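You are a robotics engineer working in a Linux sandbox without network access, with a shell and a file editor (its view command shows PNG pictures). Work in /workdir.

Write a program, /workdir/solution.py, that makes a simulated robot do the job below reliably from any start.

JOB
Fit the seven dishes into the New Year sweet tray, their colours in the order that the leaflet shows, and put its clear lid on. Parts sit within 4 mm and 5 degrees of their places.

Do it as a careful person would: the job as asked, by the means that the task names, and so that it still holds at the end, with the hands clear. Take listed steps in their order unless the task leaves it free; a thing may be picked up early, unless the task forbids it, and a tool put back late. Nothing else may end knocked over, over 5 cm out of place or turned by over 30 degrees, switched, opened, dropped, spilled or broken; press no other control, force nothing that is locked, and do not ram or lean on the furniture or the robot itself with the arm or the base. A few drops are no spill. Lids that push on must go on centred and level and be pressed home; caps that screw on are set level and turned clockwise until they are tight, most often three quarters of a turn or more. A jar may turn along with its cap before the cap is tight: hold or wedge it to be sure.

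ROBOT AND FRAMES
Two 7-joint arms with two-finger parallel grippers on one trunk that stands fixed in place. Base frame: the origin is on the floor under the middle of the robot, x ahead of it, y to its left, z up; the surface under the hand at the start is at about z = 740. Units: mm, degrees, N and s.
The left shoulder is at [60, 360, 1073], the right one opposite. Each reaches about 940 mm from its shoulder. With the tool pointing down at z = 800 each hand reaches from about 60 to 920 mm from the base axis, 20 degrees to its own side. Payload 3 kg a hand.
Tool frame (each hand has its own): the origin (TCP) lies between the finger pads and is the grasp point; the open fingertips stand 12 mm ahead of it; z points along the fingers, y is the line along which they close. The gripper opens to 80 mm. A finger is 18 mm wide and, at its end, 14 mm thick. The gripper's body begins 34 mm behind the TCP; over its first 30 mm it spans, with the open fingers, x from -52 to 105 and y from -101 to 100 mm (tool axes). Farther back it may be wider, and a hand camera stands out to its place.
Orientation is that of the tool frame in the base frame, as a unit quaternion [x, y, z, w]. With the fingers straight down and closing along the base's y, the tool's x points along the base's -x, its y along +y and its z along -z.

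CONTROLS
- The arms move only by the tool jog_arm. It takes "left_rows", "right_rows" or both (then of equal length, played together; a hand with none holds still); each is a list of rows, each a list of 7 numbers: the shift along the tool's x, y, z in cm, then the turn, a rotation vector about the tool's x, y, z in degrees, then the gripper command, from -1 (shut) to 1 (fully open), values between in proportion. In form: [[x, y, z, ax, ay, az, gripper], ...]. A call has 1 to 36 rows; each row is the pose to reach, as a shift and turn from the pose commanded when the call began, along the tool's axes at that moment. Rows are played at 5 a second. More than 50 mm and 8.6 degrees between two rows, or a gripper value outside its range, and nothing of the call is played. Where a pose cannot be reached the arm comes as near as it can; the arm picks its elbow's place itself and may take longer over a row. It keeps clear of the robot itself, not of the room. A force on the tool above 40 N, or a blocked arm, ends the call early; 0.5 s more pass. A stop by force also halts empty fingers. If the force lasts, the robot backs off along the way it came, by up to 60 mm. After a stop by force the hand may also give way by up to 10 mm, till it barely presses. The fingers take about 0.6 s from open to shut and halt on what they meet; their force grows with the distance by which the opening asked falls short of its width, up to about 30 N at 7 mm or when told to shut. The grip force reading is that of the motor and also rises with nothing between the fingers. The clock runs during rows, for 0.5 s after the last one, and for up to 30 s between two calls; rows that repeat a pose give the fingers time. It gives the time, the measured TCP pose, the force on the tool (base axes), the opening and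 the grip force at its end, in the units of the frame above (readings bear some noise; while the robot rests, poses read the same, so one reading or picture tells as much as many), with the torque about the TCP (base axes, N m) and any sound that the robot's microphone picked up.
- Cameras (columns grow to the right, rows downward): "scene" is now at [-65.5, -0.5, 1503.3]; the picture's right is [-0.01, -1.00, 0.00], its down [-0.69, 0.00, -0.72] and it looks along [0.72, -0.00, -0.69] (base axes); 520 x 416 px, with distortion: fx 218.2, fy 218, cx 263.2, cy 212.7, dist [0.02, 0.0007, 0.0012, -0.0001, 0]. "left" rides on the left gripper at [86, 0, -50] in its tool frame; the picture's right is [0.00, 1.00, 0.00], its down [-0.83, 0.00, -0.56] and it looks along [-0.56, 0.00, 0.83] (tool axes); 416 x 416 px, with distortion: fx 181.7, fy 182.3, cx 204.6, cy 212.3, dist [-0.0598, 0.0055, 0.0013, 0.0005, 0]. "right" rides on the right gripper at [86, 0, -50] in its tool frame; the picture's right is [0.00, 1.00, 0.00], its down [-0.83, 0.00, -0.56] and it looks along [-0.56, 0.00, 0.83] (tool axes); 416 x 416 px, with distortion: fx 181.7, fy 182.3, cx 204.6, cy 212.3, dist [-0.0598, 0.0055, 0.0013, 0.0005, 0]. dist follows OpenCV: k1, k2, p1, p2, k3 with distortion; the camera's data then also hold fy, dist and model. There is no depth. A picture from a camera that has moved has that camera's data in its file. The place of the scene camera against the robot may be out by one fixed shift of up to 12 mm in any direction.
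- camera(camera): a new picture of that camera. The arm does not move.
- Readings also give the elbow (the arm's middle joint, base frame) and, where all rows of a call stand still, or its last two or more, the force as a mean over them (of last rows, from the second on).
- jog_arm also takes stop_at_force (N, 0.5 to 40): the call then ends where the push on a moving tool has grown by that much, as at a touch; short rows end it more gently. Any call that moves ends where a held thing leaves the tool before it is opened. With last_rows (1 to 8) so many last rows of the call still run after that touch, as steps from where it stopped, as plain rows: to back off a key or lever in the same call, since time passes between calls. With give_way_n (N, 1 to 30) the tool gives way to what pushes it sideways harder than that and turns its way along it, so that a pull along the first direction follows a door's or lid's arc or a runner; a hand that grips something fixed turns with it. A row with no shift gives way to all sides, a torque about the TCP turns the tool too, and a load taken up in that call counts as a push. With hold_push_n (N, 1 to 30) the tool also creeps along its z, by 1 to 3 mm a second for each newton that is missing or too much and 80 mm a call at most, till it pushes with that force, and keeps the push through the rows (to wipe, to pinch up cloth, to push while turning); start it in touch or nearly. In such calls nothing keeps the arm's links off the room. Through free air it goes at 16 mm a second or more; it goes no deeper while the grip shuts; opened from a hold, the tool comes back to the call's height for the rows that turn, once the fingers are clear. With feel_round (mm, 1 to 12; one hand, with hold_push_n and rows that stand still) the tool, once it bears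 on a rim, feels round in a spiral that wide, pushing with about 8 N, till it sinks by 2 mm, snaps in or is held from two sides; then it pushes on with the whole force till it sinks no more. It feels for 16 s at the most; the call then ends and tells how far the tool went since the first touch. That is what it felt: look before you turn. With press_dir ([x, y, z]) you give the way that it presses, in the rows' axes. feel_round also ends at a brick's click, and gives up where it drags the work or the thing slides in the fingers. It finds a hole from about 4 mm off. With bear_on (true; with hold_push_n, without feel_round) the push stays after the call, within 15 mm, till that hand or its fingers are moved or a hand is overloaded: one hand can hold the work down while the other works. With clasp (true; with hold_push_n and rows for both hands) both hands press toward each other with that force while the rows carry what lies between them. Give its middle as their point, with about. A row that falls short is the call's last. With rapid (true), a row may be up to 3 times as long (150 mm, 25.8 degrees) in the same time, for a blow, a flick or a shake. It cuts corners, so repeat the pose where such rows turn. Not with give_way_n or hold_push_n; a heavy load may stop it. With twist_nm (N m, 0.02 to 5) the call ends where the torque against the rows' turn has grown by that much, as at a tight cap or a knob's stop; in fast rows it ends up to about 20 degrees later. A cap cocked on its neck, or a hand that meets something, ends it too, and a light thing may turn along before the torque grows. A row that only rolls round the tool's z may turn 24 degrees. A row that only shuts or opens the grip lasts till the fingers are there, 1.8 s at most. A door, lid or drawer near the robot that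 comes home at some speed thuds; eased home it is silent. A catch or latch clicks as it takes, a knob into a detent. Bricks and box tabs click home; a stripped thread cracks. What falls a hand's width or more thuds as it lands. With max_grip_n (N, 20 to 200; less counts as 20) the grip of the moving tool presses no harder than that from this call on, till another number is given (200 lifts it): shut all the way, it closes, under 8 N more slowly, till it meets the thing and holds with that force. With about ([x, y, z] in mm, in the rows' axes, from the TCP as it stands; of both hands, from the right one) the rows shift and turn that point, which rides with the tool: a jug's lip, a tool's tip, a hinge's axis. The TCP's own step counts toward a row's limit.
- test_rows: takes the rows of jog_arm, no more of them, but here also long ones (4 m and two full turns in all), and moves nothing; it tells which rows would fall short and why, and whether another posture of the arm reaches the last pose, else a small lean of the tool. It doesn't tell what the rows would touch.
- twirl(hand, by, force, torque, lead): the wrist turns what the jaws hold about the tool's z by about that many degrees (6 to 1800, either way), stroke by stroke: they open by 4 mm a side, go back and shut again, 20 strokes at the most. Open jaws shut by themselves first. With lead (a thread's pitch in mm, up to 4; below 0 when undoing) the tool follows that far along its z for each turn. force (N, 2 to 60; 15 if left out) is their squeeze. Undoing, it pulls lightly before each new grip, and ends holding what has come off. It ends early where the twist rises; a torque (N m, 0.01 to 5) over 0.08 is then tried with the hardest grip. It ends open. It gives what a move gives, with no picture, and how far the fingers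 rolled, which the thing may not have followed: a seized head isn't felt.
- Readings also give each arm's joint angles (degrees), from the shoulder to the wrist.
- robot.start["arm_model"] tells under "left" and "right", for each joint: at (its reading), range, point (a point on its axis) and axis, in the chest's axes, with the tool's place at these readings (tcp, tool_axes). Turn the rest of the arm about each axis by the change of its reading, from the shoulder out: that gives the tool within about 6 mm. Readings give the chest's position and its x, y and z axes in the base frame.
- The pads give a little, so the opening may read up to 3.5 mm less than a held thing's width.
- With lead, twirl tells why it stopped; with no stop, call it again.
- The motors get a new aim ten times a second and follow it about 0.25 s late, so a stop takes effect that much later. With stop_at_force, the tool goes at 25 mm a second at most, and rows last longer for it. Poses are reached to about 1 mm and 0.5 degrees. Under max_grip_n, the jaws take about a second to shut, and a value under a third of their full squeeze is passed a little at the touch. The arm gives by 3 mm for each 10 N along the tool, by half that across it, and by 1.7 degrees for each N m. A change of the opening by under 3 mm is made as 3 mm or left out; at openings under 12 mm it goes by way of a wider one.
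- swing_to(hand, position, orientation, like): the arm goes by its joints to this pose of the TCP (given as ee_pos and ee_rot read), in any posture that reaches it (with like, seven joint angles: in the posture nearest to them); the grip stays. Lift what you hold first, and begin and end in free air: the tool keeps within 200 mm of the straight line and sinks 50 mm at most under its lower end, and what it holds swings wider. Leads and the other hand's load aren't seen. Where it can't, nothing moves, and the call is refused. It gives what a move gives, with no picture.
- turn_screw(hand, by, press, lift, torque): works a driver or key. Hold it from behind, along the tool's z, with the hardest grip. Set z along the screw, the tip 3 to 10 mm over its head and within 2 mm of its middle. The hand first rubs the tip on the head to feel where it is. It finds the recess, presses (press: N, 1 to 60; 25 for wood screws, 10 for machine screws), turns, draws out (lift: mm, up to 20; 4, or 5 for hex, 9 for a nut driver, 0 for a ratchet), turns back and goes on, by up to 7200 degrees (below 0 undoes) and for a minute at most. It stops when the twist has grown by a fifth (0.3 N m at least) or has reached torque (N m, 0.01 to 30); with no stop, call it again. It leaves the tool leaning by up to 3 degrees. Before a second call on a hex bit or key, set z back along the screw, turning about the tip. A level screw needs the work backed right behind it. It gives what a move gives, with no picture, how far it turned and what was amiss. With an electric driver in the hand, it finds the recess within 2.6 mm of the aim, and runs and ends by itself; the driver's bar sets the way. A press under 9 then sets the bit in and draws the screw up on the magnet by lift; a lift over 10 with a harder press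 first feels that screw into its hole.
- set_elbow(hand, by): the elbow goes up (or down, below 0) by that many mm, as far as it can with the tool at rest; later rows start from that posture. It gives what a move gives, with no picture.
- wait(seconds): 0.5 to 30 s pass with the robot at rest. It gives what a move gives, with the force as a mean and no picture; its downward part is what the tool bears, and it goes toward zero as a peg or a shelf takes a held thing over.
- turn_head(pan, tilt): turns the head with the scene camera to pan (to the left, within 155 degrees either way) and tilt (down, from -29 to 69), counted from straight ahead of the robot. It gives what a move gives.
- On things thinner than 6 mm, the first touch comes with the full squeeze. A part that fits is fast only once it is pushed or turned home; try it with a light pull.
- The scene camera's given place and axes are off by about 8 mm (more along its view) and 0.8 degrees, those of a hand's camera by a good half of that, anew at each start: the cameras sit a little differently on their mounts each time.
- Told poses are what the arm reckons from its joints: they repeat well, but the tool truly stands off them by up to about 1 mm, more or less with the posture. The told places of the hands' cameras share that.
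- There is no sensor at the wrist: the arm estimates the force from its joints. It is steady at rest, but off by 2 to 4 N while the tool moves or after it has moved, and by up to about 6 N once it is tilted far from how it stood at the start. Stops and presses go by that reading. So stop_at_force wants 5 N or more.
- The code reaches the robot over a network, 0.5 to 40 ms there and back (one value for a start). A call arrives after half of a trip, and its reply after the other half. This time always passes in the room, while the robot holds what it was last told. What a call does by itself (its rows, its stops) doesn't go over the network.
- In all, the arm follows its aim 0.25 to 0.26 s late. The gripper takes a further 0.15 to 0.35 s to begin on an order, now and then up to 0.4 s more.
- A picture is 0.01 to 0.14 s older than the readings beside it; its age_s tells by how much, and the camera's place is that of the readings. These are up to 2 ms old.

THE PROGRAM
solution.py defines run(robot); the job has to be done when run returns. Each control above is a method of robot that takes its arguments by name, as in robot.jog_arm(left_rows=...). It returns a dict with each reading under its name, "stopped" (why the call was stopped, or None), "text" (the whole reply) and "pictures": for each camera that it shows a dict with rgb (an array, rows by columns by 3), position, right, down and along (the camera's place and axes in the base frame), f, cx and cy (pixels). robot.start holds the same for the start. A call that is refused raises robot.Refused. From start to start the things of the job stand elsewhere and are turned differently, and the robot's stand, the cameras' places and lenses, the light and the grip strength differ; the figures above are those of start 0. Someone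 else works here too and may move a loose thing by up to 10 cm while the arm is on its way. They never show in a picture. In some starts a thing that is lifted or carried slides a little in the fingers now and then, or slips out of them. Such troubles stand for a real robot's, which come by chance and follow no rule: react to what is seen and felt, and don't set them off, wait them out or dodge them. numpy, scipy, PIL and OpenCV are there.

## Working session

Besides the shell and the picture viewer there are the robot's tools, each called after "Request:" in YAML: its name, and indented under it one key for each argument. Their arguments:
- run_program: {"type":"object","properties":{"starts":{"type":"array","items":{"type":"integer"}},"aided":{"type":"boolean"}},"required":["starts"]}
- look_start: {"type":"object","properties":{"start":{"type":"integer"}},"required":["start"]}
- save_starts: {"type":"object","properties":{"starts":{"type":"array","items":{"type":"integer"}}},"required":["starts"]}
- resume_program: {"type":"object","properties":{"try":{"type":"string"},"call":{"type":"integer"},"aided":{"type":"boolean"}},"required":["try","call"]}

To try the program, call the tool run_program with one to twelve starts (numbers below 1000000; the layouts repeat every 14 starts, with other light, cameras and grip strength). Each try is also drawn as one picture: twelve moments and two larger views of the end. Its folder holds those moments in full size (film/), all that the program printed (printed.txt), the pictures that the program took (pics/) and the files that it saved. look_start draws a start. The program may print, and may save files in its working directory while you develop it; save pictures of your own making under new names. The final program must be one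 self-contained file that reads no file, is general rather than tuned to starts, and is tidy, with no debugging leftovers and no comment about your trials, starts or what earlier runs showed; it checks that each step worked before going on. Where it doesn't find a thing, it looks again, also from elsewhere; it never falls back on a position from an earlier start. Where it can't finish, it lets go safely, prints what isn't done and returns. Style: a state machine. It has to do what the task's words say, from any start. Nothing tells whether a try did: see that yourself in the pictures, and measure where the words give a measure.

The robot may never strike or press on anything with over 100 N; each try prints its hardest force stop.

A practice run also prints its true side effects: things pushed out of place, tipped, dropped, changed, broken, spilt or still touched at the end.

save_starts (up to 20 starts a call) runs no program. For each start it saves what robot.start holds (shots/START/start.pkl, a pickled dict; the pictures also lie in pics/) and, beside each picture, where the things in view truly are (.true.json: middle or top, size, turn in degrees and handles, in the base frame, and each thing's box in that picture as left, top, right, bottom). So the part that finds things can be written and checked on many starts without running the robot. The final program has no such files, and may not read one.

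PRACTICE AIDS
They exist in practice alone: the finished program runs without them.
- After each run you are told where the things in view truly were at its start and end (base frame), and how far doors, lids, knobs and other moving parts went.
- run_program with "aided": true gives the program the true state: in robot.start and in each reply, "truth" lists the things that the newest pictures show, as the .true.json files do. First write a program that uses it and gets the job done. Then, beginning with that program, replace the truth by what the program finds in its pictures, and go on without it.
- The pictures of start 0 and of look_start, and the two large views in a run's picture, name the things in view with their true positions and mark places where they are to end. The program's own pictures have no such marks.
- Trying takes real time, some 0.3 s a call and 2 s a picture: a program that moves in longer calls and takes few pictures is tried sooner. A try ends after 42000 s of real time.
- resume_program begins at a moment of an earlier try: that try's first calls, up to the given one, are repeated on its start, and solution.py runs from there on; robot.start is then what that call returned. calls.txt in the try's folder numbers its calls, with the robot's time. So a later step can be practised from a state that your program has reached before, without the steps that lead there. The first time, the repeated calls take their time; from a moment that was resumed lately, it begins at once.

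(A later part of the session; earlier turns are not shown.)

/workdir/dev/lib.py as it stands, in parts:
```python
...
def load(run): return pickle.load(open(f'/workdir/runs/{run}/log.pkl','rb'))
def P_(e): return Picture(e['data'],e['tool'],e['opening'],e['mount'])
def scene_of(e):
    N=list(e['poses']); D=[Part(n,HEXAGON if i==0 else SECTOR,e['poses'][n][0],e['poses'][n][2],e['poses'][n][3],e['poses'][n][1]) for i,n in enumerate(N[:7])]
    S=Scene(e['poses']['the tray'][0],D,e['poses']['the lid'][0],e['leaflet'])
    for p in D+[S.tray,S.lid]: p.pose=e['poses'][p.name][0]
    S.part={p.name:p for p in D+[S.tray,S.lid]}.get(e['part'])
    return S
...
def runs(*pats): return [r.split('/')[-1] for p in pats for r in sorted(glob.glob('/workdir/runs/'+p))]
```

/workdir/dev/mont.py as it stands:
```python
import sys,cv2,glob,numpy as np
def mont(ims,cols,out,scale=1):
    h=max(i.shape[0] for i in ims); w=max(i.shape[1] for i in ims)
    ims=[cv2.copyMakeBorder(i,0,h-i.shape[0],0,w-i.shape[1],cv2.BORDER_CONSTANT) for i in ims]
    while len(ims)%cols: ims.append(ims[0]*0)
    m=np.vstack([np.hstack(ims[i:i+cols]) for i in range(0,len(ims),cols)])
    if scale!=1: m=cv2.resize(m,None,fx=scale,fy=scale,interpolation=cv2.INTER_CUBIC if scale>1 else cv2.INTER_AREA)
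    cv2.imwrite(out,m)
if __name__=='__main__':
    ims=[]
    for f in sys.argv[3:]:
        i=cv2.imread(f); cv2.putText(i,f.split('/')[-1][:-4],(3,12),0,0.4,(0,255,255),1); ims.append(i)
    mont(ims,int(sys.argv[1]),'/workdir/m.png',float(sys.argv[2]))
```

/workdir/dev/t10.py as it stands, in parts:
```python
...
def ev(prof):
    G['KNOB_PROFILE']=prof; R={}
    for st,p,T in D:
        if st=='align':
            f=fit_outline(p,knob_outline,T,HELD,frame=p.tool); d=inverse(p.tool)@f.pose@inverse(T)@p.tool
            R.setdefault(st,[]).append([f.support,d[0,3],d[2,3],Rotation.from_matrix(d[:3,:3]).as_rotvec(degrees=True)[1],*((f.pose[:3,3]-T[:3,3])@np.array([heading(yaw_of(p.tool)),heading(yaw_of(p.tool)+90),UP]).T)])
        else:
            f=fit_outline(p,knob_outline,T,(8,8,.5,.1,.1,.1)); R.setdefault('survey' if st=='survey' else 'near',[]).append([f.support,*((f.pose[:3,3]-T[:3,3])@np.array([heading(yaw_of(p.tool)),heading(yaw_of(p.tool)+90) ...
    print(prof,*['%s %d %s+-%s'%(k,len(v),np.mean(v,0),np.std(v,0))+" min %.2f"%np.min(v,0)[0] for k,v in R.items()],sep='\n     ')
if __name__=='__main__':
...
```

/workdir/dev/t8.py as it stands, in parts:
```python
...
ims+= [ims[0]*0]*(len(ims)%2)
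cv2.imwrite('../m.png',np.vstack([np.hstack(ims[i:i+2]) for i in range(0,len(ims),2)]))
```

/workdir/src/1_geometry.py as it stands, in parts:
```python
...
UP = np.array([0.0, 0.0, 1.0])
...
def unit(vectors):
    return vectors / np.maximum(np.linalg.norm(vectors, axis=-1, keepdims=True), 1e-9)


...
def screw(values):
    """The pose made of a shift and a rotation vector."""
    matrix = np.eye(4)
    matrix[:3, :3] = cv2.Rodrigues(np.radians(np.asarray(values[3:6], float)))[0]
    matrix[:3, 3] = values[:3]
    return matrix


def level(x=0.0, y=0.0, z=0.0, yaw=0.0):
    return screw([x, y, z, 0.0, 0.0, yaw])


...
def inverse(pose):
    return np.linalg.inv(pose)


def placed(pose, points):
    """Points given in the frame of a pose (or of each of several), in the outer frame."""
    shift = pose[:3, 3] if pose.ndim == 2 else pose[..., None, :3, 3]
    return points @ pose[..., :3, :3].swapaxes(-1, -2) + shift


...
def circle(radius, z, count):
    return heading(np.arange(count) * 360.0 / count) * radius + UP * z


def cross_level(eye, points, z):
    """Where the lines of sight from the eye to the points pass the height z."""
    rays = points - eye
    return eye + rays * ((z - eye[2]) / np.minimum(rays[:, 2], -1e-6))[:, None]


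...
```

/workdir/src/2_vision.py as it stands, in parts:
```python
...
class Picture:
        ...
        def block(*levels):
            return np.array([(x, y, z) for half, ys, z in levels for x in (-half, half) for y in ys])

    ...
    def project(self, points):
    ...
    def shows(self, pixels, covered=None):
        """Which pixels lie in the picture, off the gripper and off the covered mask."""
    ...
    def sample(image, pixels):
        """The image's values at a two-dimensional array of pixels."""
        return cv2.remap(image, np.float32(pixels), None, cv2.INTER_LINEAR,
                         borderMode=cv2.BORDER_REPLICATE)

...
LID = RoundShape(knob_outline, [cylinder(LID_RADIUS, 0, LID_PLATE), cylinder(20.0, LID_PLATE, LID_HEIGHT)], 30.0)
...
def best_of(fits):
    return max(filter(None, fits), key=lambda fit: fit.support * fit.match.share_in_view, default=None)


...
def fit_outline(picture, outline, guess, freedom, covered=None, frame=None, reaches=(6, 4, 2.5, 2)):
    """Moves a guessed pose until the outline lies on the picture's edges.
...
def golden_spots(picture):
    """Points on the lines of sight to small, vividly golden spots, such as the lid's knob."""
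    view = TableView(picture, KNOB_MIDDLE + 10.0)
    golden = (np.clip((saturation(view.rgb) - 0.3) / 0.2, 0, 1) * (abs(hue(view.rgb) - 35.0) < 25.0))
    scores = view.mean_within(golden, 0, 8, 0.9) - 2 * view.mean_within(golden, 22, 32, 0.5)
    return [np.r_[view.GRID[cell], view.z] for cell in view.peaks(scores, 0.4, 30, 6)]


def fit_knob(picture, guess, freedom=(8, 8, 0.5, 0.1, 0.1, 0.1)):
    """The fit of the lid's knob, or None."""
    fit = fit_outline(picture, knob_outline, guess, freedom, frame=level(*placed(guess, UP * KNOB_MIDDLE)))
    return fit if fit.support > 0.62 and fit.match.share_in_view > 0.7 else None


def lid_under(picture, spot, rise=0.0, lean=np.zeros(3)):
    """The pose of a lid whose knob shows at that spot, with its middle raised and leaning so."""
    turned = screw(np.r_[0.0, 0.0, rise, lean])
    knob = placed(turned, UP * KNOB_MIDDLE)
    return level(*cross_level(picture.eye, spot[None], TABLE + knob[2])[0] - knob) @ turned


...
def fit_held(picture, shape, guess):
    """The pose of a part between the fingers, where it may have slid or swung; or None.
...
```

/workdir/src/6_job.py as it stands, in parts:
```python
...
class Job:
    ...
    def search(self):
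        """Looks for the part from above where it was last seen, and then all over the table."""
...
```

```bash
cd /workdir; sed -n 82,112p runs/021_start37/trace.txt | cut -c1-250; echo; grep -A14 '#240 check' runs/021_start8/trace.txt | cut -c1-230; cd dev; cat > show.py <<'P'
from lib import *
ims=[]
for a in sys.argv[1:]:
  run,n=a.split(':'); L=load(run)
  e=min(L,key=lambda e:abs(e['n']-int(n))); im=cv2.resize(np.uint8(np.array(e['data']['rgb'])[...,::-1]),None,fx=1.6,fy=1.6,interpolation=cv2.INTER_CUBIC); cv2.putText(im,'%s %d %s'%(run,e['n'],e['state']),(5,20),0,0.6,(255,255,0),2); ims.append(im)
c=min(len(ims),3) if len(ims)!=4 else 2
ims+= [ims[0]*0]*(-len(ims)%c)
cv2.imwrite('../m.png',np.vstack([np.hstack(ims[i:i+c]) for i in range(0,len(ims),c)]))
P
python show.py 021_start5:159 021_start5:162 021_start8:240 021_start37:229
```

```text
     #209 jog 22 [777.6, -94.9, 856.6] F [-0.9, 0.3, -0.5] w 0.0 FORCED DROP 
#209 carry>let_go w0.0 
#213 check>choose (780.4 -70.0 753.4 y-0.3 t8.0) TRUE [773.0, -73.0] y-97.0 t0 z749.0 tray(772.8 -73.1 740.0 y-62.7 t0.0) TRUE [773.0, -72.0] y-63.0 t0 z740.0 rel(0.6 8.1 4.4 y62.4 t8.0) 
#213 choose>approach the lid right final tilt 15 m102/82 roll 101/100 cost 0.4 goal (772.8 -73.1 749.0 y-2.7 t0.0) 
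#215 approach>search (780.4 -70.0 753.4 y-0.3 t8.0) TRUE [773.0, -73.0] y-97.0 t0 z749.0 J[0, 47, 26, 89, -38, 30, -134] 
#218 search>choose (772.2 -66.6 752.0 y0.1 t8.0) TRUE [773.0, -73.0] y-97.0 t0 z749.0 
#218 choose>approach the lid right final tilt 20 m48/72 roll 42/70 cost 1.0 goal (774.0 -74.0 749.0 y27.1 t0.0) 
#220 approach>grip (772.9 -67.0 752.0 y0.1 t8.0) TRUE [773.0, -73.0] y-97.0 t0 z749.0 J[16, 52, 13, 69, -26, 59, -82] 
     held: slip [-0.4 -1.   2.4] [ 0.1 -0.   0. ] sup 0.89
#226 align>lower (774.9 -73.1 795.8 y26.9 t0.5) TRUE [776.0, -75.0] y-70.0 t7 z777.0 tray(773.3 -72.5 740.0 y-62.9 t0.0) TRUE [773.0, -72.0] y-63.0 t0 z740.0 rel(1.2 1.2 46.8 y89.8 t0.5) 
     #229 jog 21 [769.6, -71.2, 810.8] F [-0.6, 0.3, 1.0] w 21.2 stopped in row 21 (right hand): the force on the tool changed by as much as 
     #230 jog 15 [770.2, -70.9, 810.8] F [-4.1, -3.6, 14.3] w 21.2  
#230 seat>let_go (775.0 -72.5 749.6 y27.0 t0.4) J[16, 55, 11, 77, -39, 43, -98] 
     #231 jog 4 [770.7, -68.8, 813.4] F [0.6, 4.1, 3.7] w 43.9 stopped in row 1 (right hand): the force on the tool passed its limit at 71 
#234 check>choose (768.5 -70.2 749.8 y27.0 t0.4) TRUE [767.0, -72.0] y-69.0 t6 z741.0 tray(761.0 -81.3 740.0 y-65.7 t0.0) TRUE [762.0, -81.0] y-66.0 t0 z740.0 rel(-7.0 11.4 0.8 y92.7 t0.4) 
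#234 choose>approach the lid right final tilt 20 m60/67 roll 54/52 cost 0.9 goal (761.0 -81.3 749.0 y24.3 t0.0) 
#236 approach>choose (766.2 -77.9 752.8 y-0.1 t8.0) TRUE [767.0, -72.0] y-69.0 t6 z741.0 J[19, 50, 11, 74, -34, 55, -87] 
#236 choose>approach the lid right final tilt 20 m45/67 roll 60/52 cost 1.1 goal (761.3 -81.7 749.0 y-5.7 t0.0) 
#238 approach>grip (766.3 -78.6 752.8 y-0.1 t8.0) TRUE [767.0, -72.0] y-69.0 t6 z741.0 J[22, 53, 9, 68, -36, 64, -91] 
     held: slip [-2.7 -1.2  0.6] [ 0.1 -0.  -0. ] sup 0.79
#244 align>lower (760.5 -78.3 796.4 y-5.8 t0.4) TRUE [761.0, -79.0] y-75.0 t3 z793.0 tray(761.2 -81.0 740.0 y-65.7 t0.0) TRUE [762.0, -81.0] y-66.0 t0 z740.0 rel(-2.7 0.6 47.4 y59.9 t0.4) 
     #249 jog 15 [759.3, -79.4, 806.2] F [-2.3, 1.2, 13.0] w 21.6  
#249 seat>let_go (761.4 -79.8 745.8 y-6.0 t0.1) J[19, 55, 9, 75, -35, 50, -82] 
#253 check>choose (761.8 -81.3 745.8 y-6.0 t0.1) TRUE [762.0, -82.0] y-75.0 t0 z749.0 tray(761.3 -81.0 740.0 y-65.8 t0.0) TRUE [762.0, -81.0] y-66.0 t0 z740.0 rel(0.5 0.3 -3.2 y59.8 t0.1) 
#253 choose>approach the lid right final tilt 15 m50/50 roll 37/37 cost 1.1 goal (761.3 -81.0 749.0 y-5.8 t0.0) 
#255 approach>grip (761.7 -81.0 745.7 y-6.0 t0.1) TRUE [762.0, -82.0] y-75.0 t0 z749.0 J[18, 51, 10, 70, -26, 62, -76] 
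     held: slip [ 1.6 -0.9 -1.2] [ 0.  0. -0.] sup 0.83
#261 align>lower (762.8 -81.0 799.0 y-5.9 t0.2) TRUE [762.0, -82.0] y-75.0 t0 z799.0 tray(761.1 -80.9 740.0 y-65.7 t0.0) TRUE [762.0, -81.0] y-66.0 t0 z740.0 rel(0.8 1.5 50.0 y59.9 t0.2) 
     #266 jog 15 [758.7, -77.3, 805.2] F [-1.4, -2.2, 10.4] w 21.6  
#266 seat>let_go (761.4 -80.8 748.3 y-5.8 t0.1) J[19, 58, 9, 69, -28, 56, -74] 
#270 check>choose (760.9 -80.8 748.2 y-5.8 t0.1) TRUE [761.0, -81.0] y-75.0 t0 z749.0 tray(761.0 -80.8 740.0 y-65.7 t0.0) TRUE [762.0, -81.0] y-66.0 t0 z740.0 rel(-0.0 -0.1 -0.8 y59.9 t0.1) SEATED 

#240 check>choose (684.9 -15.0 797.4 y15.5 t45.0) TRUE [689.0, -32.0] y174.0 t30 z744.0 tray(757.2 -55.9 740.0 y-71.7 t0.0) TRUE [757.0, -56.0] y-71.0 t0 z740.0 rel(15.1 -25.3 48.4 y-152.8 t45.0) 
#241 choose>approach the near left dish right final tilt 15 m48/145 roll -36/119 cost 0.6 goal (694.5 -42.9 749.0 y168.3 t0.0) 
#243 approach>choose (693.8 -23.7 770.8 y174.0 t30.5) TRUE [689.0, -32.0] y174.0 t30 z744.0 J[7, 52, 18, 69, 24, 80, -36] 
#244 choose>approach the near left dish left final tilt 20 m63/69 roll -71/-73 cost 0.3 goal (693.5 -40.7 749.0 y168.4 t0.0) 
#247 approach>grip (694.0 -26.1 770.5 y174.2 t30.2) TRUE [689.0, -32.0] y174.0 t30 z744.0 J[44, 52, -1, 76, -59, 60, -76] 
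     held: slip [-1.3  0.4  0.8] [ 0.5 -0.6  0.1] sup 0.82
#253 align>lower (692.5 -41.5 792.6 y168.7 t0.8) TRUE [694.0, -42.0] y169.0 t1 z792.0 tray(756.6 -56.3 740.0 y-71.6 t0.0) TRUE [757.0, -56.0] y-71.0 t0 z740.0 rel(1.7 -1.6 43.6 y0.3 t0.8) 
#257 seat>let_go (693.8 -43.6 748.7 y168.6 t0.1) J[26, 58, 13, 76, -43, 41, -98] 
#261 check>choose (693.0 -42.7 748.1 y168.5 t1.1) TRUE [695.0, -43.0] y169.0 t0 z749.0 tray(756.7 -56.0 740.0 y-71.6 t0.0) TRUE [757.0, -56.0] y-71.0 t0 z740.0 rel(1.1 -0.3 -0.9 y0.0 t1.1) SEATED 
#263 choose>approach the near right dish right final tilt 15 m73/83 roll 13/-109 cost 0.5 goal (714.2 -103.9 749.0 y-131.6 t0.0) 
#265 approach>grip (622.2 15.9 740.0 y4.8 t0.0) TRUE [623.0, 16.0] y4.0 t0 z740.0 J[26, 48, 15, 80, -28, 62, -50] 
     held: slip [1.3 0.2 0.2] [0.6 0.1 0.3] sup 0.87
#271 align>lower (712.5 -103.5 793.5 y-131.6 t0.8) TRUE [713.0, -104.0] y-132.0 t0 z793.0 tray(756.8 -55.5 740.0 y-71.6 t0.0) TRUE [757.0, -56.0] y-71.0 t0 z740.0 rel(1.4 -1.2 44.5 y-0.1 t0.8) 
     #274 jog 21 [708.6, -133.8, 786.0] F [-1.7, -1.1, 0.6] w 2.7 stopped in row 21 (right hand): the force on the tool changed by as much as 
#274 seat>let_go (714.9 -103.3 750.0 y-131.6 t0.5) J[15, 51, 2, 83, 13, 55, 42] 
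```

View /workdir/m.png

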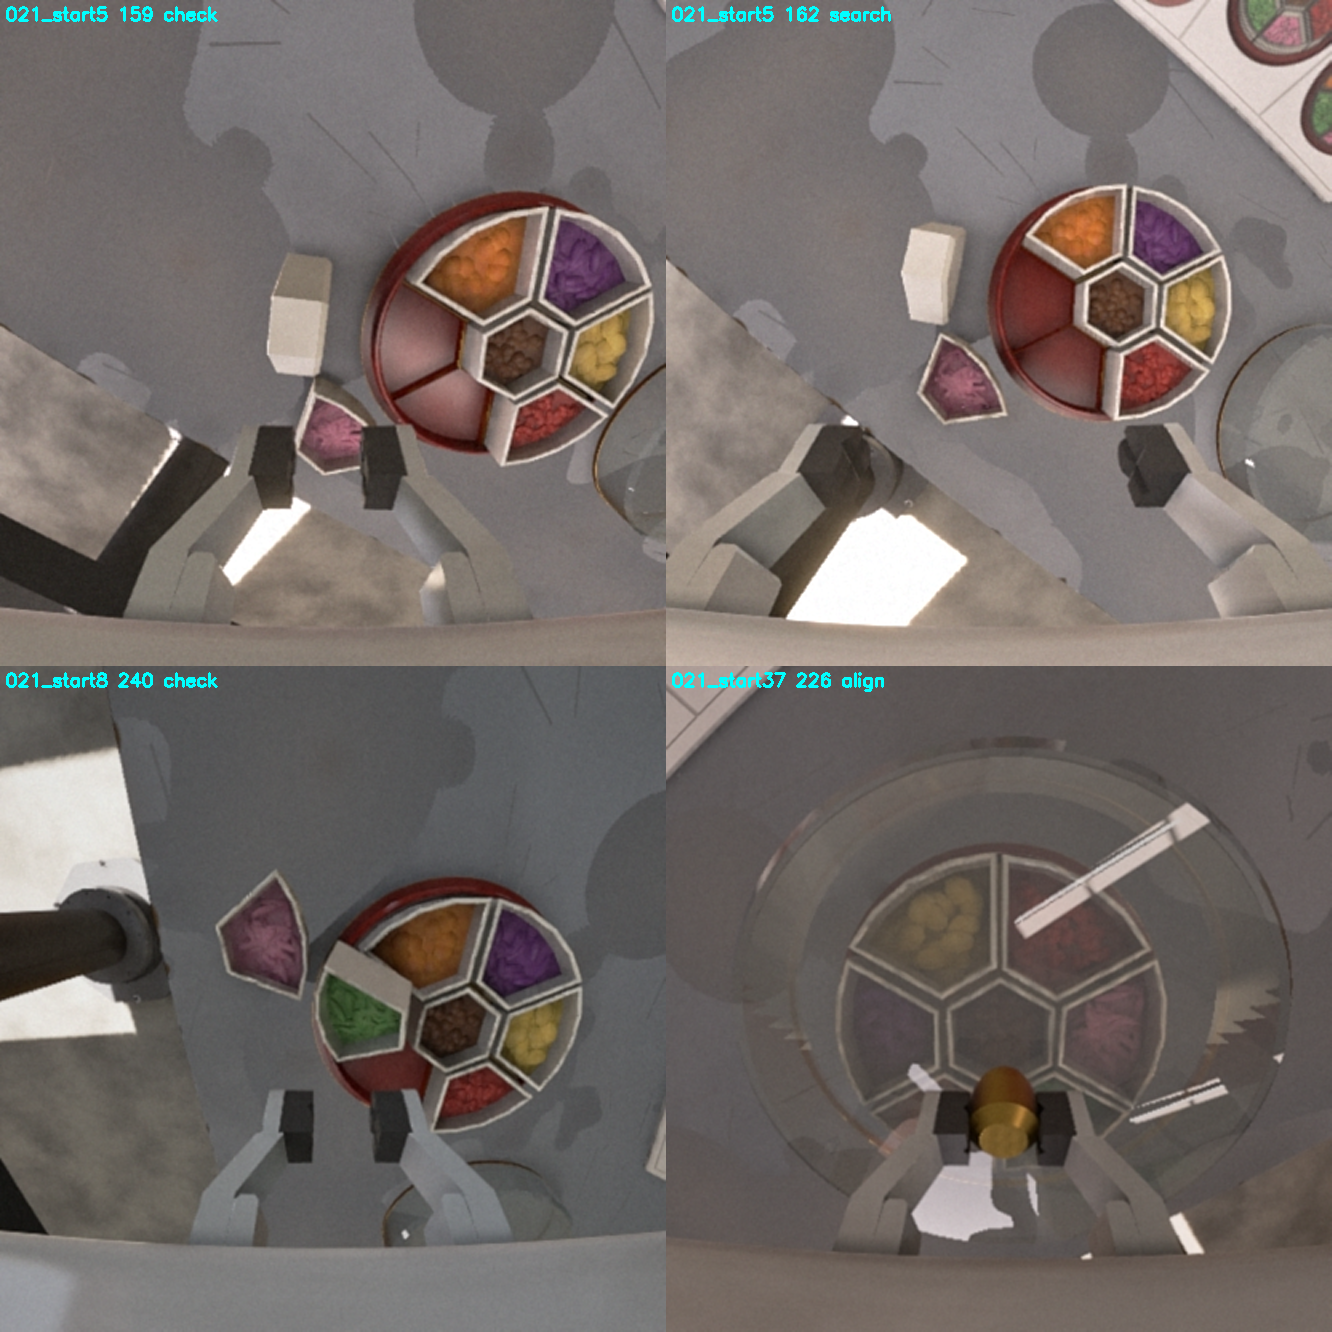

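```bash
cd /workdir; python - <<'P'
import glob,re
for f in sorted(glob.glob('runs/01[5-9]*/printed.txt')+glob.glob('runs/0*/trace.txt')):
    L=open(f).read().split('\n'); n=sum('approach>grip' in l for l in L)
    for i,l in enumerate(L):
        if 'left the tool' in l:
            c=next((x for x in L[i:] if 'check>' in x),''); a=next(x for x in L[i::-1] if 'choose>approach' in x)
            print(f.split('/')[1],n,a.split('approach ')[1][:22],re.search(r'jog \d+',l).group(),re.search(r'row \d+',l).group(),c[c.find('TRUE'):][:48])
P
grep -c 'approach>grip' runs/0{19,20,21}*/trace.txt | awk -F: '{s+=$2} END{print s}'
```

```text
017_start8 13 the far right dish lef jog 6 row 5 TRUE ging [868.0, 252.0] y79.0 t0 z740.0 
019_start14 11 the far right dish rig jog 6 row 4 TRUE [650.0, 100.0] y-53.0 t0 z740.0 tray(754.2 
019_start18 12 the right dish right f jog 6 row 4 TRUE [673.0, 138.0] y-101.0 t0 z740.0 tray(762.5
019_start20 13 the far left dish righ jog 6 row 6 TRUE [627.0, -174.0] y-175.0 t0 z740.0 tray(755.
019_start20 13 the near left dish lef jog 13 row 3 TRUE [660.0, 244.0] y110.0 t0 z740.0 tray(755.3 
020_start17 12 the far left dish left jog 21 row 12 TRUE [676.0, 97.0] y136.0 t0 z740.0 tray(759.1 -
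020_start23 12 the far left dish righ jog 21 row 11 TRUE [622.0, -155.0] y-113.0 t0 z740.0 tray(772.
020_start29 12 the far left dish righ jog 21 row 6 TRUE [628.0, -248.0] y-135.0 t0 z740.0 tray(738.
020_start30 12 the far right dish rig jog 6 row 4 TRUE [698.0, 75.0] y-25.0 t0 z740.0 tray(774.3 -
020_start38 12 the middle dish right  jog 6 row 4 TRUE [627.0, -398.0] y-65.0 t0 z740.0 tray(754.1
020_start7 12 the far right dish lef jog 6 row 6 TRUE [897.0, 201.0] y68.0 t0 z740.0 
020_start7 12 the far right dish rig jog 6 row 5 TRUE [625.0, 65.0] y-47.0 t0 z740.0 tray(770.2 -
021_start8 18 the middle dish right  jog 4 row 4 TRUE [764.0, -82.0] y-69.0 t0 z760.0 tray(756.1 
021_start8 18 the far left dish left jog 6 row 6 TRUE [697.0, 105.0] y179.0 t0 z740.0 tray(756.0 
237
```

```bash
cd /workdir/dev; cat > t16.py <<'P'
from lib import *
D=[]
for run in runs('017*','019*','020*','021*'):
  for e in load(run):
    if e['part']=='the lid' and e['state']=='align':
        t=e['truth']['clear tray lid']; D.append((run,e['n'],P_(e),t,scene_of(e).lid.pose))
SW=np.arange(-15,15.1,.75)
def grad(p,im,T,r,z,signed):
    c=circle(1,0,180); u=p.project(placed(T,c*r+UP*z)); v=p.project(placed(T,c*(r+1)+UP*z)); t=unit(np.roll(u,1,0)-np.roll(u,-1,0)); d=t[:,::-1]*[1,-1]; d*=np.sign((d*(v-u)).sum(1))[:,None]
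    ok=p.shows(u); S=lambda k:p.sample(im,(u+d*k)[None])[0]
    g={'edge':lambda:np.clip(S(1)-S(-1),-.06,.06),'abs':lambda:np.minimum(abs(S(1)-S(-1)),.06),'line':lambda:np.clip(S(0)-np.maximum(S(2.5),S(-2.5)),-.03,.06)}[signed]()
    return g[ok].mean()
rows=[]
for run,n,p,t,prior in D:
    base=fit_held(p,LID,prior); K=level(*placed(base,UP*54))@np.block([[p.tool[:3,:3],np.zeros((3,1))],[np.zeros((1,3)),1]])
    light=np.log(p.channels[LIGHT]+10); r,g,b=cv2.GaussianBlur(p.balanced,(0,0),.8).transpose(2,0,1); gold=np.log((r+10)/(b+10))
    out=[]
    for im,R,Z,mode in ((light,104.7,38.5,'edge'),(light,104.7,38.5,'abs'),(gold,105,4,'line')):
        sc=np.array([max(grad(p,im,K@screw([0,0,0,ax,sw,0])@inverse(K)@base,R+dr,Z,mode) for dr in (-.7,0,.7) for ax in (-.7,0,.7)) for sw in SW]); out.append(sc)
    out.append(out[0]+out[1]+out[2])
    print(run,n,t['tilt'],' | '.join('%5.1f %.3f/%.3f'%(SW[s.argmax()],s.max(),s[abs(SW-SW[s.argmax()])>3].max()) for s in out))
P
python t16.py
```

```text
017_start5 229 0   0.0 0.030/0.024 |   0.8 0.049/0.039 |   0.0 0.023/-0.008 |   0.0 0.100/0.049
017_start8 222 0  -0.8 0.029/0.005 |  -0.8 0.052/0.030 |   0.0 0.025/-0.005 |   0.0 0.085/0.026
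017_start8 238 0  -3.8 0.021/0.011 |  -0.8 0.050/0.034 |   0.0 0.019/-0.005 |  -0.8 0.075/0.030
019_start14 204 1  -0.8 0.038/0.008 |  -0.8 0.048/0.037 |   0.0 0.027/-0.008 |   0.0 0.109/0.037
019_start15 225 0   0.0 0.032/0.008 |   0.0 0.050/0.037 |   0.8 0.026/-0.007 |   0.0 0.099/0.033
019_start18 228 0  -4.5 0.027/0.023 |   0.8 0.051/0.040 |   0.0 0.023/-0.009 |   0.0 0.094/0.053
019_start20 230 1  -0.8 0.030/0.007 |  -0.8 0.051/0.033 |   0.8 0.016/-0.006 |   0.0 0.090/0.045
019_start20 232 8   6.8 0.029/0.008 |   7.5 0.050/0.025 |   8.2 0.024/-0.004 |   8.2 0.090/0.039
019_start20 237 8   8.2 0.036/0.018 |   6.8 0.051/0.022 |   8.2 0.022/-0.005 |   8.2 0.106/0.035
019_start21 199 1  -2.2 0.024/0.018 |  -2.2 0.045/0.041 |   0.0 0.023/-0.008 |   0.0 0.085/0.050
019_start23 263 0  -3.0 0.026/0.013 |  -0.8 0.051/0.032 |   0.0 0.020/-0.006 |   0.0 0.090/0.048
020_start16 272 0   2.2 0.028/0.019 |   1.5 0.047/0.043 |   0.8 0.016/-0.006 |   1.5 0.083/0.050
020_start17 222 0   2.2 0.028/0.014 |  -0.8 0.049/0.033 |   0.8 0.017/-0.006 |   0.8 0.090/0.031
020_start23 213 0  -2.2 0.029/0.016 |   0.0 0.051/0.033 |   0.8 0.023/-0.006 |   0.0 0.088/0.047
020_start23 215 0  -2.2 0.028/0.017 |   0.0 0.052/0.034 |   0.8 0.027/-0.006 |   0.8 0.090/0.046
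020_start29 229 0  -6.0 0.020/0.012 |  -6.8 0.035/0.030 |   0.8 0.002/-0.006 |  -6.0 0.042/0.032
020_start30 231 0   0.0 0.035/0.027 |   0.8 0.048/0.039 |   0.8 0.023/-0.008 |   0.8 0.098/0.054
020_start38 223 1  -0.8 0.040/0.015 |  -0.8 0.053/0.033 |   0.0 0.033/-0.006 |   0.0 0.107/0.044
020_start56 214 0  -2.2 0.017/0.011 |  -0.8 0.043/0.034 |   0.0 0.020/-0.005 |  -0.8 0.061/0.036
020_start7 211 1  -0.8 0.028/0.025 |   0.0 0.047/0.039 |   0.0 0.026/-0.007 |   0.0 0.093/0.053
021_start28 203 8  -8.2 0.033/0.011 |  -8.2 0.048/0.030 |  -7.5 0.006/-0.004 |  -7.5 0.082/0.033
021_start28 205 8  -7.5 0.040/0.012 |  -7.5 0.051/0.039 |  -6.0 -0.004/-0.004 |  -7.5 0.087/0.040
021_start28 221 1   0.0 0.030/0.009 |   1.5 0.053/0.040 |   0.8 0.025/-0.006 |   0.8 0.099/0.035
021_start37 226 7   3.0 0.009/0.009 |   4.5 0.029/0.023 |   8.2 -0.005/-0.006 |   3.0 0.028/0.025
021_start37 244 3   0.0 0.023/0.007 |  -2.2 0.047/0.030 |  -2.2 0.004/-0.006 |  -2.2 0.066/0.029
021_start37 261 0   1.5 0.022/0.010 |  -0.8 0.048/0.031 |   0.8 0.021/-0.006 |   0.8 0.081/0.031
021_start8 300 7   3.0 0.010/0.008 |  -6.0 0.028/0.020 |   5.2 -0.004/-0.005 |  -6.8 0.025/0.020
021_start8 302 7  -3.8 0.010/0.007 |  -6.0 0.030/0.019 |  15.0 -0.005/-0.005 |  -6.0 0.023/0.019
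```

```bash
cd /workdir/dev; cat > t18.py <<'P'
from lib import *
D=[]
for run in runs('017*','019*','020*','021*'):
  k=0
  for e in load(run):
    if e['part']=='the lid' and e['state'] in('align','approach','check','search'):
        t=e['truth']['clear tray lid']; k+=1
        if run=='019_start17' and k>3: break
        D.append((run,e['n'],e['state'],P_(e),t,scene_of(e).lid.pose))
def images(p):
    r,g,b=cv2.GaussianBlur(p.balanced,(0,0),.8).transpose(2,0,1)
    return np.log(p.channels[LIGHT]+10),np.log((r+10)/(b+10))
def scores(p,ims,poses,ring=(105,4),rim=(104.7,38.5),n=72):
    out=[]
    for (r,z),im,mode in ((ring,ims[1],0),(rim,ims[0],1)):
        u=p.project(placed(poses,circle(r,z,n))); t=unit(np.roll(u,1,1)-np.roll(u,-1,1)); d=t[...,::-1]*[1,-1]; d*=np.sign((d*(u-u.mean(1,keepdims=True))).sum(-1))[...,None]
        ok=p.shows(u); S=lambda k:p.sample(im,u+d*k)
        if mode==0: g=np.clip(S(0)-np.maximum(S(2.5),S(-2.5)),-.02,.06)+.006
        else: e=S(1)-S(-1); g=(np.clip(e,-.06,.06)+np.minimum(abs(e),.06)-.02)/2
        out.append((g*ok).sum(1)/np.maximum(ok.sum(1),n/2))
    return np.array(out)
if __name__=='__main__':
  # ring calibration
  for st in ('align','approach'):
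    A=0; Rr=np.arange(102,108,.5); Z=np.arange(-1,9,1.)
    for run,n,s,p,t,prior in D:
        if s==st and t['tilt']==0 and (s=='align' or t['foot_top_z'][0]==740):
            T=fit_held(p,LID,prior) if s=='align' else fit_outline(p,knob_outline,level(*t['centre'][:2],740),(3,3,.1,.1,.1,.1)).pose; ims=images(p)
            A=A+np.array([[scores(p,ims,T[None],ring=(r,z))[0,0] for r in Rr] for z in Z])
    i,j=np.unravel_index(A.argmax(),A.shape); print(st,Z[i],Rr[j],[(z,Rr[a.argmax()],round(a.max(),2)) for z,a in zip(Z,A)])
P
python t18.py | sed 's/np.float64//g'
```

```text
align 2.0 107.0 [((-1.0), (107.5), (0.01)), ((0.0), (107.5), (0.1)), ((1.0), (107.5), (0.22)), ((2.0), (107.0), (0.25)), ((3.0), (106.0), (0.24)), ((4.0), (105.0), (0.2)), ((5.0), (104.5), (0.15)), ((6.0), (102.5), (0.1)), ((7.0), (102.0), (0.08)), ((8.0), (102.0), (0.02))]
approach 4.0 105.0 [((-1.0), (107.5), (0.28)), ((0.0), (107.0), (0.33)), ((1.0), (106.5), (0.37)), ((2.0), (106.0), (0.4)), ((3.0), (105.5), (0.42)), ((4.0), (105.0), (0.43)), ((5.0), (104.5), (0.4)), ((6.0), (104.0), (0.35)), ((7.0), (104.0), (0.29)), ((8.0), (103.5), (0.22))]
```

```bash
cd /workdir/dev; cat > t19.py <<'P'
from t18 import *
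RING=(105.7,3)
tilts=np.array([screw([0,0,0,a,b,0]) for a in np.arange(-16,16.1,1) for b in np.arange(-16,16.1,1) if np.hypot(a,b)<16.5])@level(z=-56)
tl=np.degrees(np.arccos(tilts[:,2,2]))
for run,n,s,p,t,prior in D:
    ims=images(p); t0=time.time()
    if s=='align':
        knobs=placed(fit_held(p,LID,prior),UP*56)[None]
    else:
        F=[fit_knob(p,lid_under(p,sp,rise),(8,8,.5,.1,.1,.1)) for sp in golden_spots(p) for rise in (0,12,24)]; f=best_of(F)
        if f is None: print(run,n,s,'NO KNOB',len(F)); continue
        k=placed(f.pose,UP*56); knobs=np.vstack([cross_level(p.eye,k[None],z) for z in np.arange(793,830,1.5)])
    sc=np.array([scores(p,ims,level(*k)@tilts,RING).sum(0) for k in knobs]); i,j=np.unravel_index(sc.argmax(),sc.shape); P=level(*knobs[i])@tilts[j]
    far=np.linalg.norm(tilts[:,:2,2]-tilts[j,:2,2],axis=1)>.06
    zc=(t['foot_top_z'][0]+t['foot_top_z'][1])/2
    print(run,n,s[:5],'true t%d z%d'%(t['tilt'],t['foot_top_z'][0]),'est t%.1f'%tl[j],'err',(placed(P,UP*33)-t['centre']).round(1),'score %.3f/%.3f'%(sc.max(),sc[:,far].max()),'!!' if abs(tl[j]-t['tilt'])>2.1 or abs(placed(P,UP*33)-t['centre']).max()>2.6 else '')
P
python t19.py
```

```text
017_start5 221 appro true t0 z740 est t0.0 err [-1.  -0.2 -1.5] score 0.056/0.048 
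017_start5 223 appro true t0 z740 est t0.0 err [-1.1  0.3 -1.5] score 0.058/0.024 
017_start5 229 align true t0 z797 est t0.0 err [-0.6 -0.3 -1.3] score 0.036/0.009 
017_start5 237 check true t0 z749 est t0.0 err [-0.8  0.3 -1.5] score 0.030/0.016 
017_start8 216 appro true t0 z740 est t0.0 err [-0.5 -0.5  0. ] score 0.050/0.017 
017_start8 222 align true t0 z795 est t0.0 err [ 0.7  0.2 -0.2] score 0.040/0.010 
017_start8 230 check true t0 z749 est t0.0 err [-0.2  1.4 -1.5] score 0.032/0.030 
017_start8 232 appro true t0 z749 est t0.0 err [-0.2  0.6  0. ] score 0.037/0.019 
017_start8 238 align true t0 z796 est t0.0 err [-0.1  0.6 -0.9] score 0.042/0.010 
017_start8 246 check true t0 z749 est t0.0 err [-0.4  0.2  0. ] score 0.039/0.020 
019_start14 198 appro true t0 z740 est t0.0 err [ 0.3 -0.4  0. ] score 0.054/0.023 
019_start14 204 align true t1 z796 est t0.0 err [-0.2 -0.5 -0.5] score 0.059/0.006 
019_start14 213 check true t0 z749 est t0.0 err [ 1.  -1.1  0. ] score 0.029/0.017 
019_start15 219 appro true t0 z740 est t0.0 err [-0.3 -0.4  0. ] score 0.051/0.021 
019_start15 225 align true t0 z798 est t0.0 err [ 0.1  0.1 -0.1] score 0.051/0.006 
019_start15 233 check true t0 z749 est t1.0 err [-0.2  0.  -1.5] score 0.030/0.022 
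019_start17 208 appro true t0 z740 est t0.0 err [ 0.1 -0.3  0. ] score 0.053/0.026 
019_start17 211 searc true t0 z740 est t0.0 err [ 0.6 -0.8  0. ] score 0.045/0.017 
019_start17 213 appro true t0 z740 est t0.0 err [0.1 0.  0. ] score 0.051/0.027 
019_start18 222 appro true t0 z740 est t0.0 err [-0.5 -0.7 -1.5] score 0.065/0.027 
019_start18 228 align true t0 z798 est t0.0 err [-0.5 -0.9 -0.9] score 0.055/0.015 
019_start18 236 check true t0 z749 est t1.0 err [-0.5 -0.6 -1.5] score 0.046/0.030 
019_start20 224 appro true t0 z740 est t0.0 err [ 1.  -0.3 -1.5] score 0.066/0.023 
019_start20 230 align true t1 z796 est t0.0 err [ 0.5 -0.4 -1.7] score 0.045/0.010 
019_start20 232 align true t8 z775 est t7.6 err [ 2.3 -1.5 -0.6] score 0.061/0.012 
019_start20 237 align true t8 z777 est t7.3 err [ 2.1 -0.1 -1.7] score 0.026/0.008 
019_start20 245 check true t0 z749 est t1.0 err [ 2.6 -0.3 -1.5] score 0.035/0.018 
019_start21 193 appro true t0 z740 est t0.0 err [ 0.  -0.2  0. ] score 0.054/0.025 
019_start21 199 align true t1 z796 est t0.0 err [-0.2 -0.8 -0.2] score 0.031/0.014 
019_start21 208 check true t0 z749 est t1.0 err [ 0.4 -0.7  0. ] score 0.028/0.022 
019_start23 257 appro true t0 z740 est t0.0 err [-0.2  0.   0. ] score 0.057/0.023 
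019_start23 263 align true t0 z798 est t0.0 err [-0.9  0.7 -1.2] score 0.053/0.016 
019_start23 272 check true t0 z749 est t0.0 err [ 0.  -0.2  0. ] score 0.032/0.027 
020_start16 266 appro true t0 z740 est t1.0 err [ 0.4 -0.2 -1.5] score 0.056/0.021 
020_start16 272 align true t0 z798 est t1.4 err [-1.9  0.3 -2.4] score 0.034/0.013 
020_start16 281 check true t0 z749 est t1.0 err [-0.1  0.2 -1.5] score 0.041/0.026 
020_start17 216 appro true t0 z740 est t0.0 err [0.3 0.2 0. ] score 0.054/0.026 
020_start17 222 align true t0 z796 est t2.0 err [ 0.1  0.4 -2.4] score 0.022/0.005 
020_start17 230 check true t0 z749 est t1.0 err [-0.2  0.2  0. ] score 0.030/0.021 
020_start23 207 appro true t0 z740 est t0.0 err [-0.4  0.1  0. ] score 0.057/0.021 
020_start23 213 align true t0 z793 est t0.0 err [-1.2  0.2 -1. ] score 0.044/0.009 
020_start23 215 align true t0 z799 est t0.0 err [-0.7  1.  -1.3] score 0.041/0.011 
020_start23 223 check true t0 z749 est t0.0 err [-0.5  0.6  0. ] score 0.036/0.026 
020_start29 223 appro true t0 z740 est t0.0 err [-1.2  0.2 -1.5] score 0.060/0.019 
020_start29 229 align true t0 z792 est t2.0 err [ 0.5 -0.7  1.8] score 0.016/0.010 
020_start29 238 check true t0 z749 est t1.0 err [-0.1  0.  -1.5] score 0.041/0.031 
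020_start30 225 appro true t0 z740 est t1.0 err [ 0.9  0.2 -1.5] score 0.052/0.024 
020_start30 231 align true t0 z798 est t1.0 err [ 0.8 -0.1 -1.2] score 0.052/0.012 
020_start30 239 check true t0 z749 est t1.0 err [ 0.2 -0.  -1.5] score 0.039/0.028 
020_start38 217 appro true t0 z740 est t0.0 err [-1. -1.  0.] score 0.059/0.022 
020_start38 223 align true t1 z797 est t1.0 err [-1.3 -1.2  0.1] score 0.049/0.007 
020_start38 231 check true t0 z749 est t1.0 err [-0.2 -1.3  0. ] score 0.031/0.023 
020_start56 203 approach NO KNOB 0
020_start56 206 searc true t0 z740 est t0.0 err [ 0.7  0.3 -1.5] score 0.055/0.023 
020_start56 208 appro true t0 z740 est t0.0 err [-0.4  0.7 -1.5] score 0.060/0.021 
020_start56 214 align true t0 z798 est t0.0 err [1.7 0.7 0.4] score 0.031/0.010 
020_start56 223 check true t0 z749 est t2.2 err [-1.   0.4 -3. ] score 0.031/0.023 !!
020_start7 205 appro true t0 z740 est t0.0 err [-0.3  0.3  0. ] score 0.062/0.021 
020_start7 211 align true t1 z797 est t1.0 err [-0.3 -0.1  0.2] score 0.040/0.013 
020_start7 220 check true t0 z749 est t1.0 err [0.2 0.  0. ] score 0.032/0.022 
021_start28 186 appro true t0 z740 est t0.0 err [0.3 0.7 0. ] score 0.055/0.023 
021_start28 195 check true t0 z749 est t1.0 err [ 0.6 -0.1 -1.5] score 0.044/0.028 
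021_start28 197 appro true t0 z749 est t1.0 err [ 1.1 -0.   0. ] score 0.043/0.023 
021_start28 203 align true t8 z779 est t8.1 err [-1.7  0.1 -2. ] score 0.026/0.007 
021_start28 205 align true t8 z784 est t7.1 err [-2.6  0.4 -3.2] score 0.033/0.008 !!
021_start28 213 check true t0 z749 est t1.0 err [-0.1  0.3 -1.5] score 0.048/0.027 
021_start28 215 appro true t0 z749 est t1.0 err [ 0.4 -0.1 -1.5] score 0.040/0.024 
021_start28 221 align true t1 z800 est t1.4 err [-0.7  0.6 -1.5] score 0.042/0.006 
021_start28 230 check true t0 z749 est t1.4 err [-0.  -0.1 -1.5] score 0.037/0.023 
021_start37 204 appro true t0 z740 est t1.0 err [-0.5 -0.6  0. ] score 0.039/0.014 
021_start37 213 check true t0 z749 est t0.0 err [ 0.7 -1.3  0. ] score 0.035/0.024 
021_start37 215 appro true t0 z749 est t1.4 err [ 0.4 -0.4 -1.5] score 0.029/0.019 
021_start37 218 searc true t0 z749 est t1.0 err [ 1.2 -2.   0. ] score 0.034/0.016 
021_start37 220 appro true t0 z749 est t1.0 err [ 0.9 -0.6  0. ] score 0.027/0.023 
021_start37 226 align true t7 z777 est t6.4 err [ 0.6 -0.6  0.9] score 0.018/0.006 
021_start37 234 check true t6 z741 est t5.8 err [ 1.  -1.  -1.4] score 0.030/0.022 
021_start37 236 appro true t6 z741 est t5.8 err [ 0.5 -1.1 -1.4] score 0.034/0.023 
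021_start37 238 appro true t6 z741 est t5.8 err [ 1.2 -1.5 -1.4] score 0.031/0.024 
021_start37 244 align true t3 z793 est t3.2 err [-0.7  1.6 -2.5] score 0.018/0.009 
021_start37 253 check true t0 z749 est t1.0 err [ 0.1 -0.4 -1.5] score 0.030/0.022 
021_start37 255 appro true t0 z749 est t1.0 err [ 0.  -0.2 -1.5] score 0.031/0.024 
021_start37 261 align true t0 z799 est t1.0 err [ 0.9  0.4 -1. ] score 0.026/0.007 
021_start37 270 check true t0 z749 est t1.0 err [-0.3  0.  -1.5] score 0.032/0.024 
021_start8 283 appro true t0 z740 est t0.0 err [-1.   0.3  0. ] score 0.061/0.016 
021_start8 292 check true t0 z749 est t1.0 err [0.2 0.3 0. ] score 0.037/0.022 
021_start8 294 appro true t0 z749 est t0.0 err [ 0.2 -0.1  0. ] score 0.038/0.020 
021_start8 300 align true t7 z776 est t7.0 err [-2.8  0.9 -2.2] score 0.021/0.007 !!
021_start8 302 align true t7 z783 est t7.0 err [-2.9  1.4 -2.9] score 0.019/0.009 !!
021_start8 310 check true t0 z749 est t0.0 err [-1.3  0.4  0. ] score 0.037/0.020 
```

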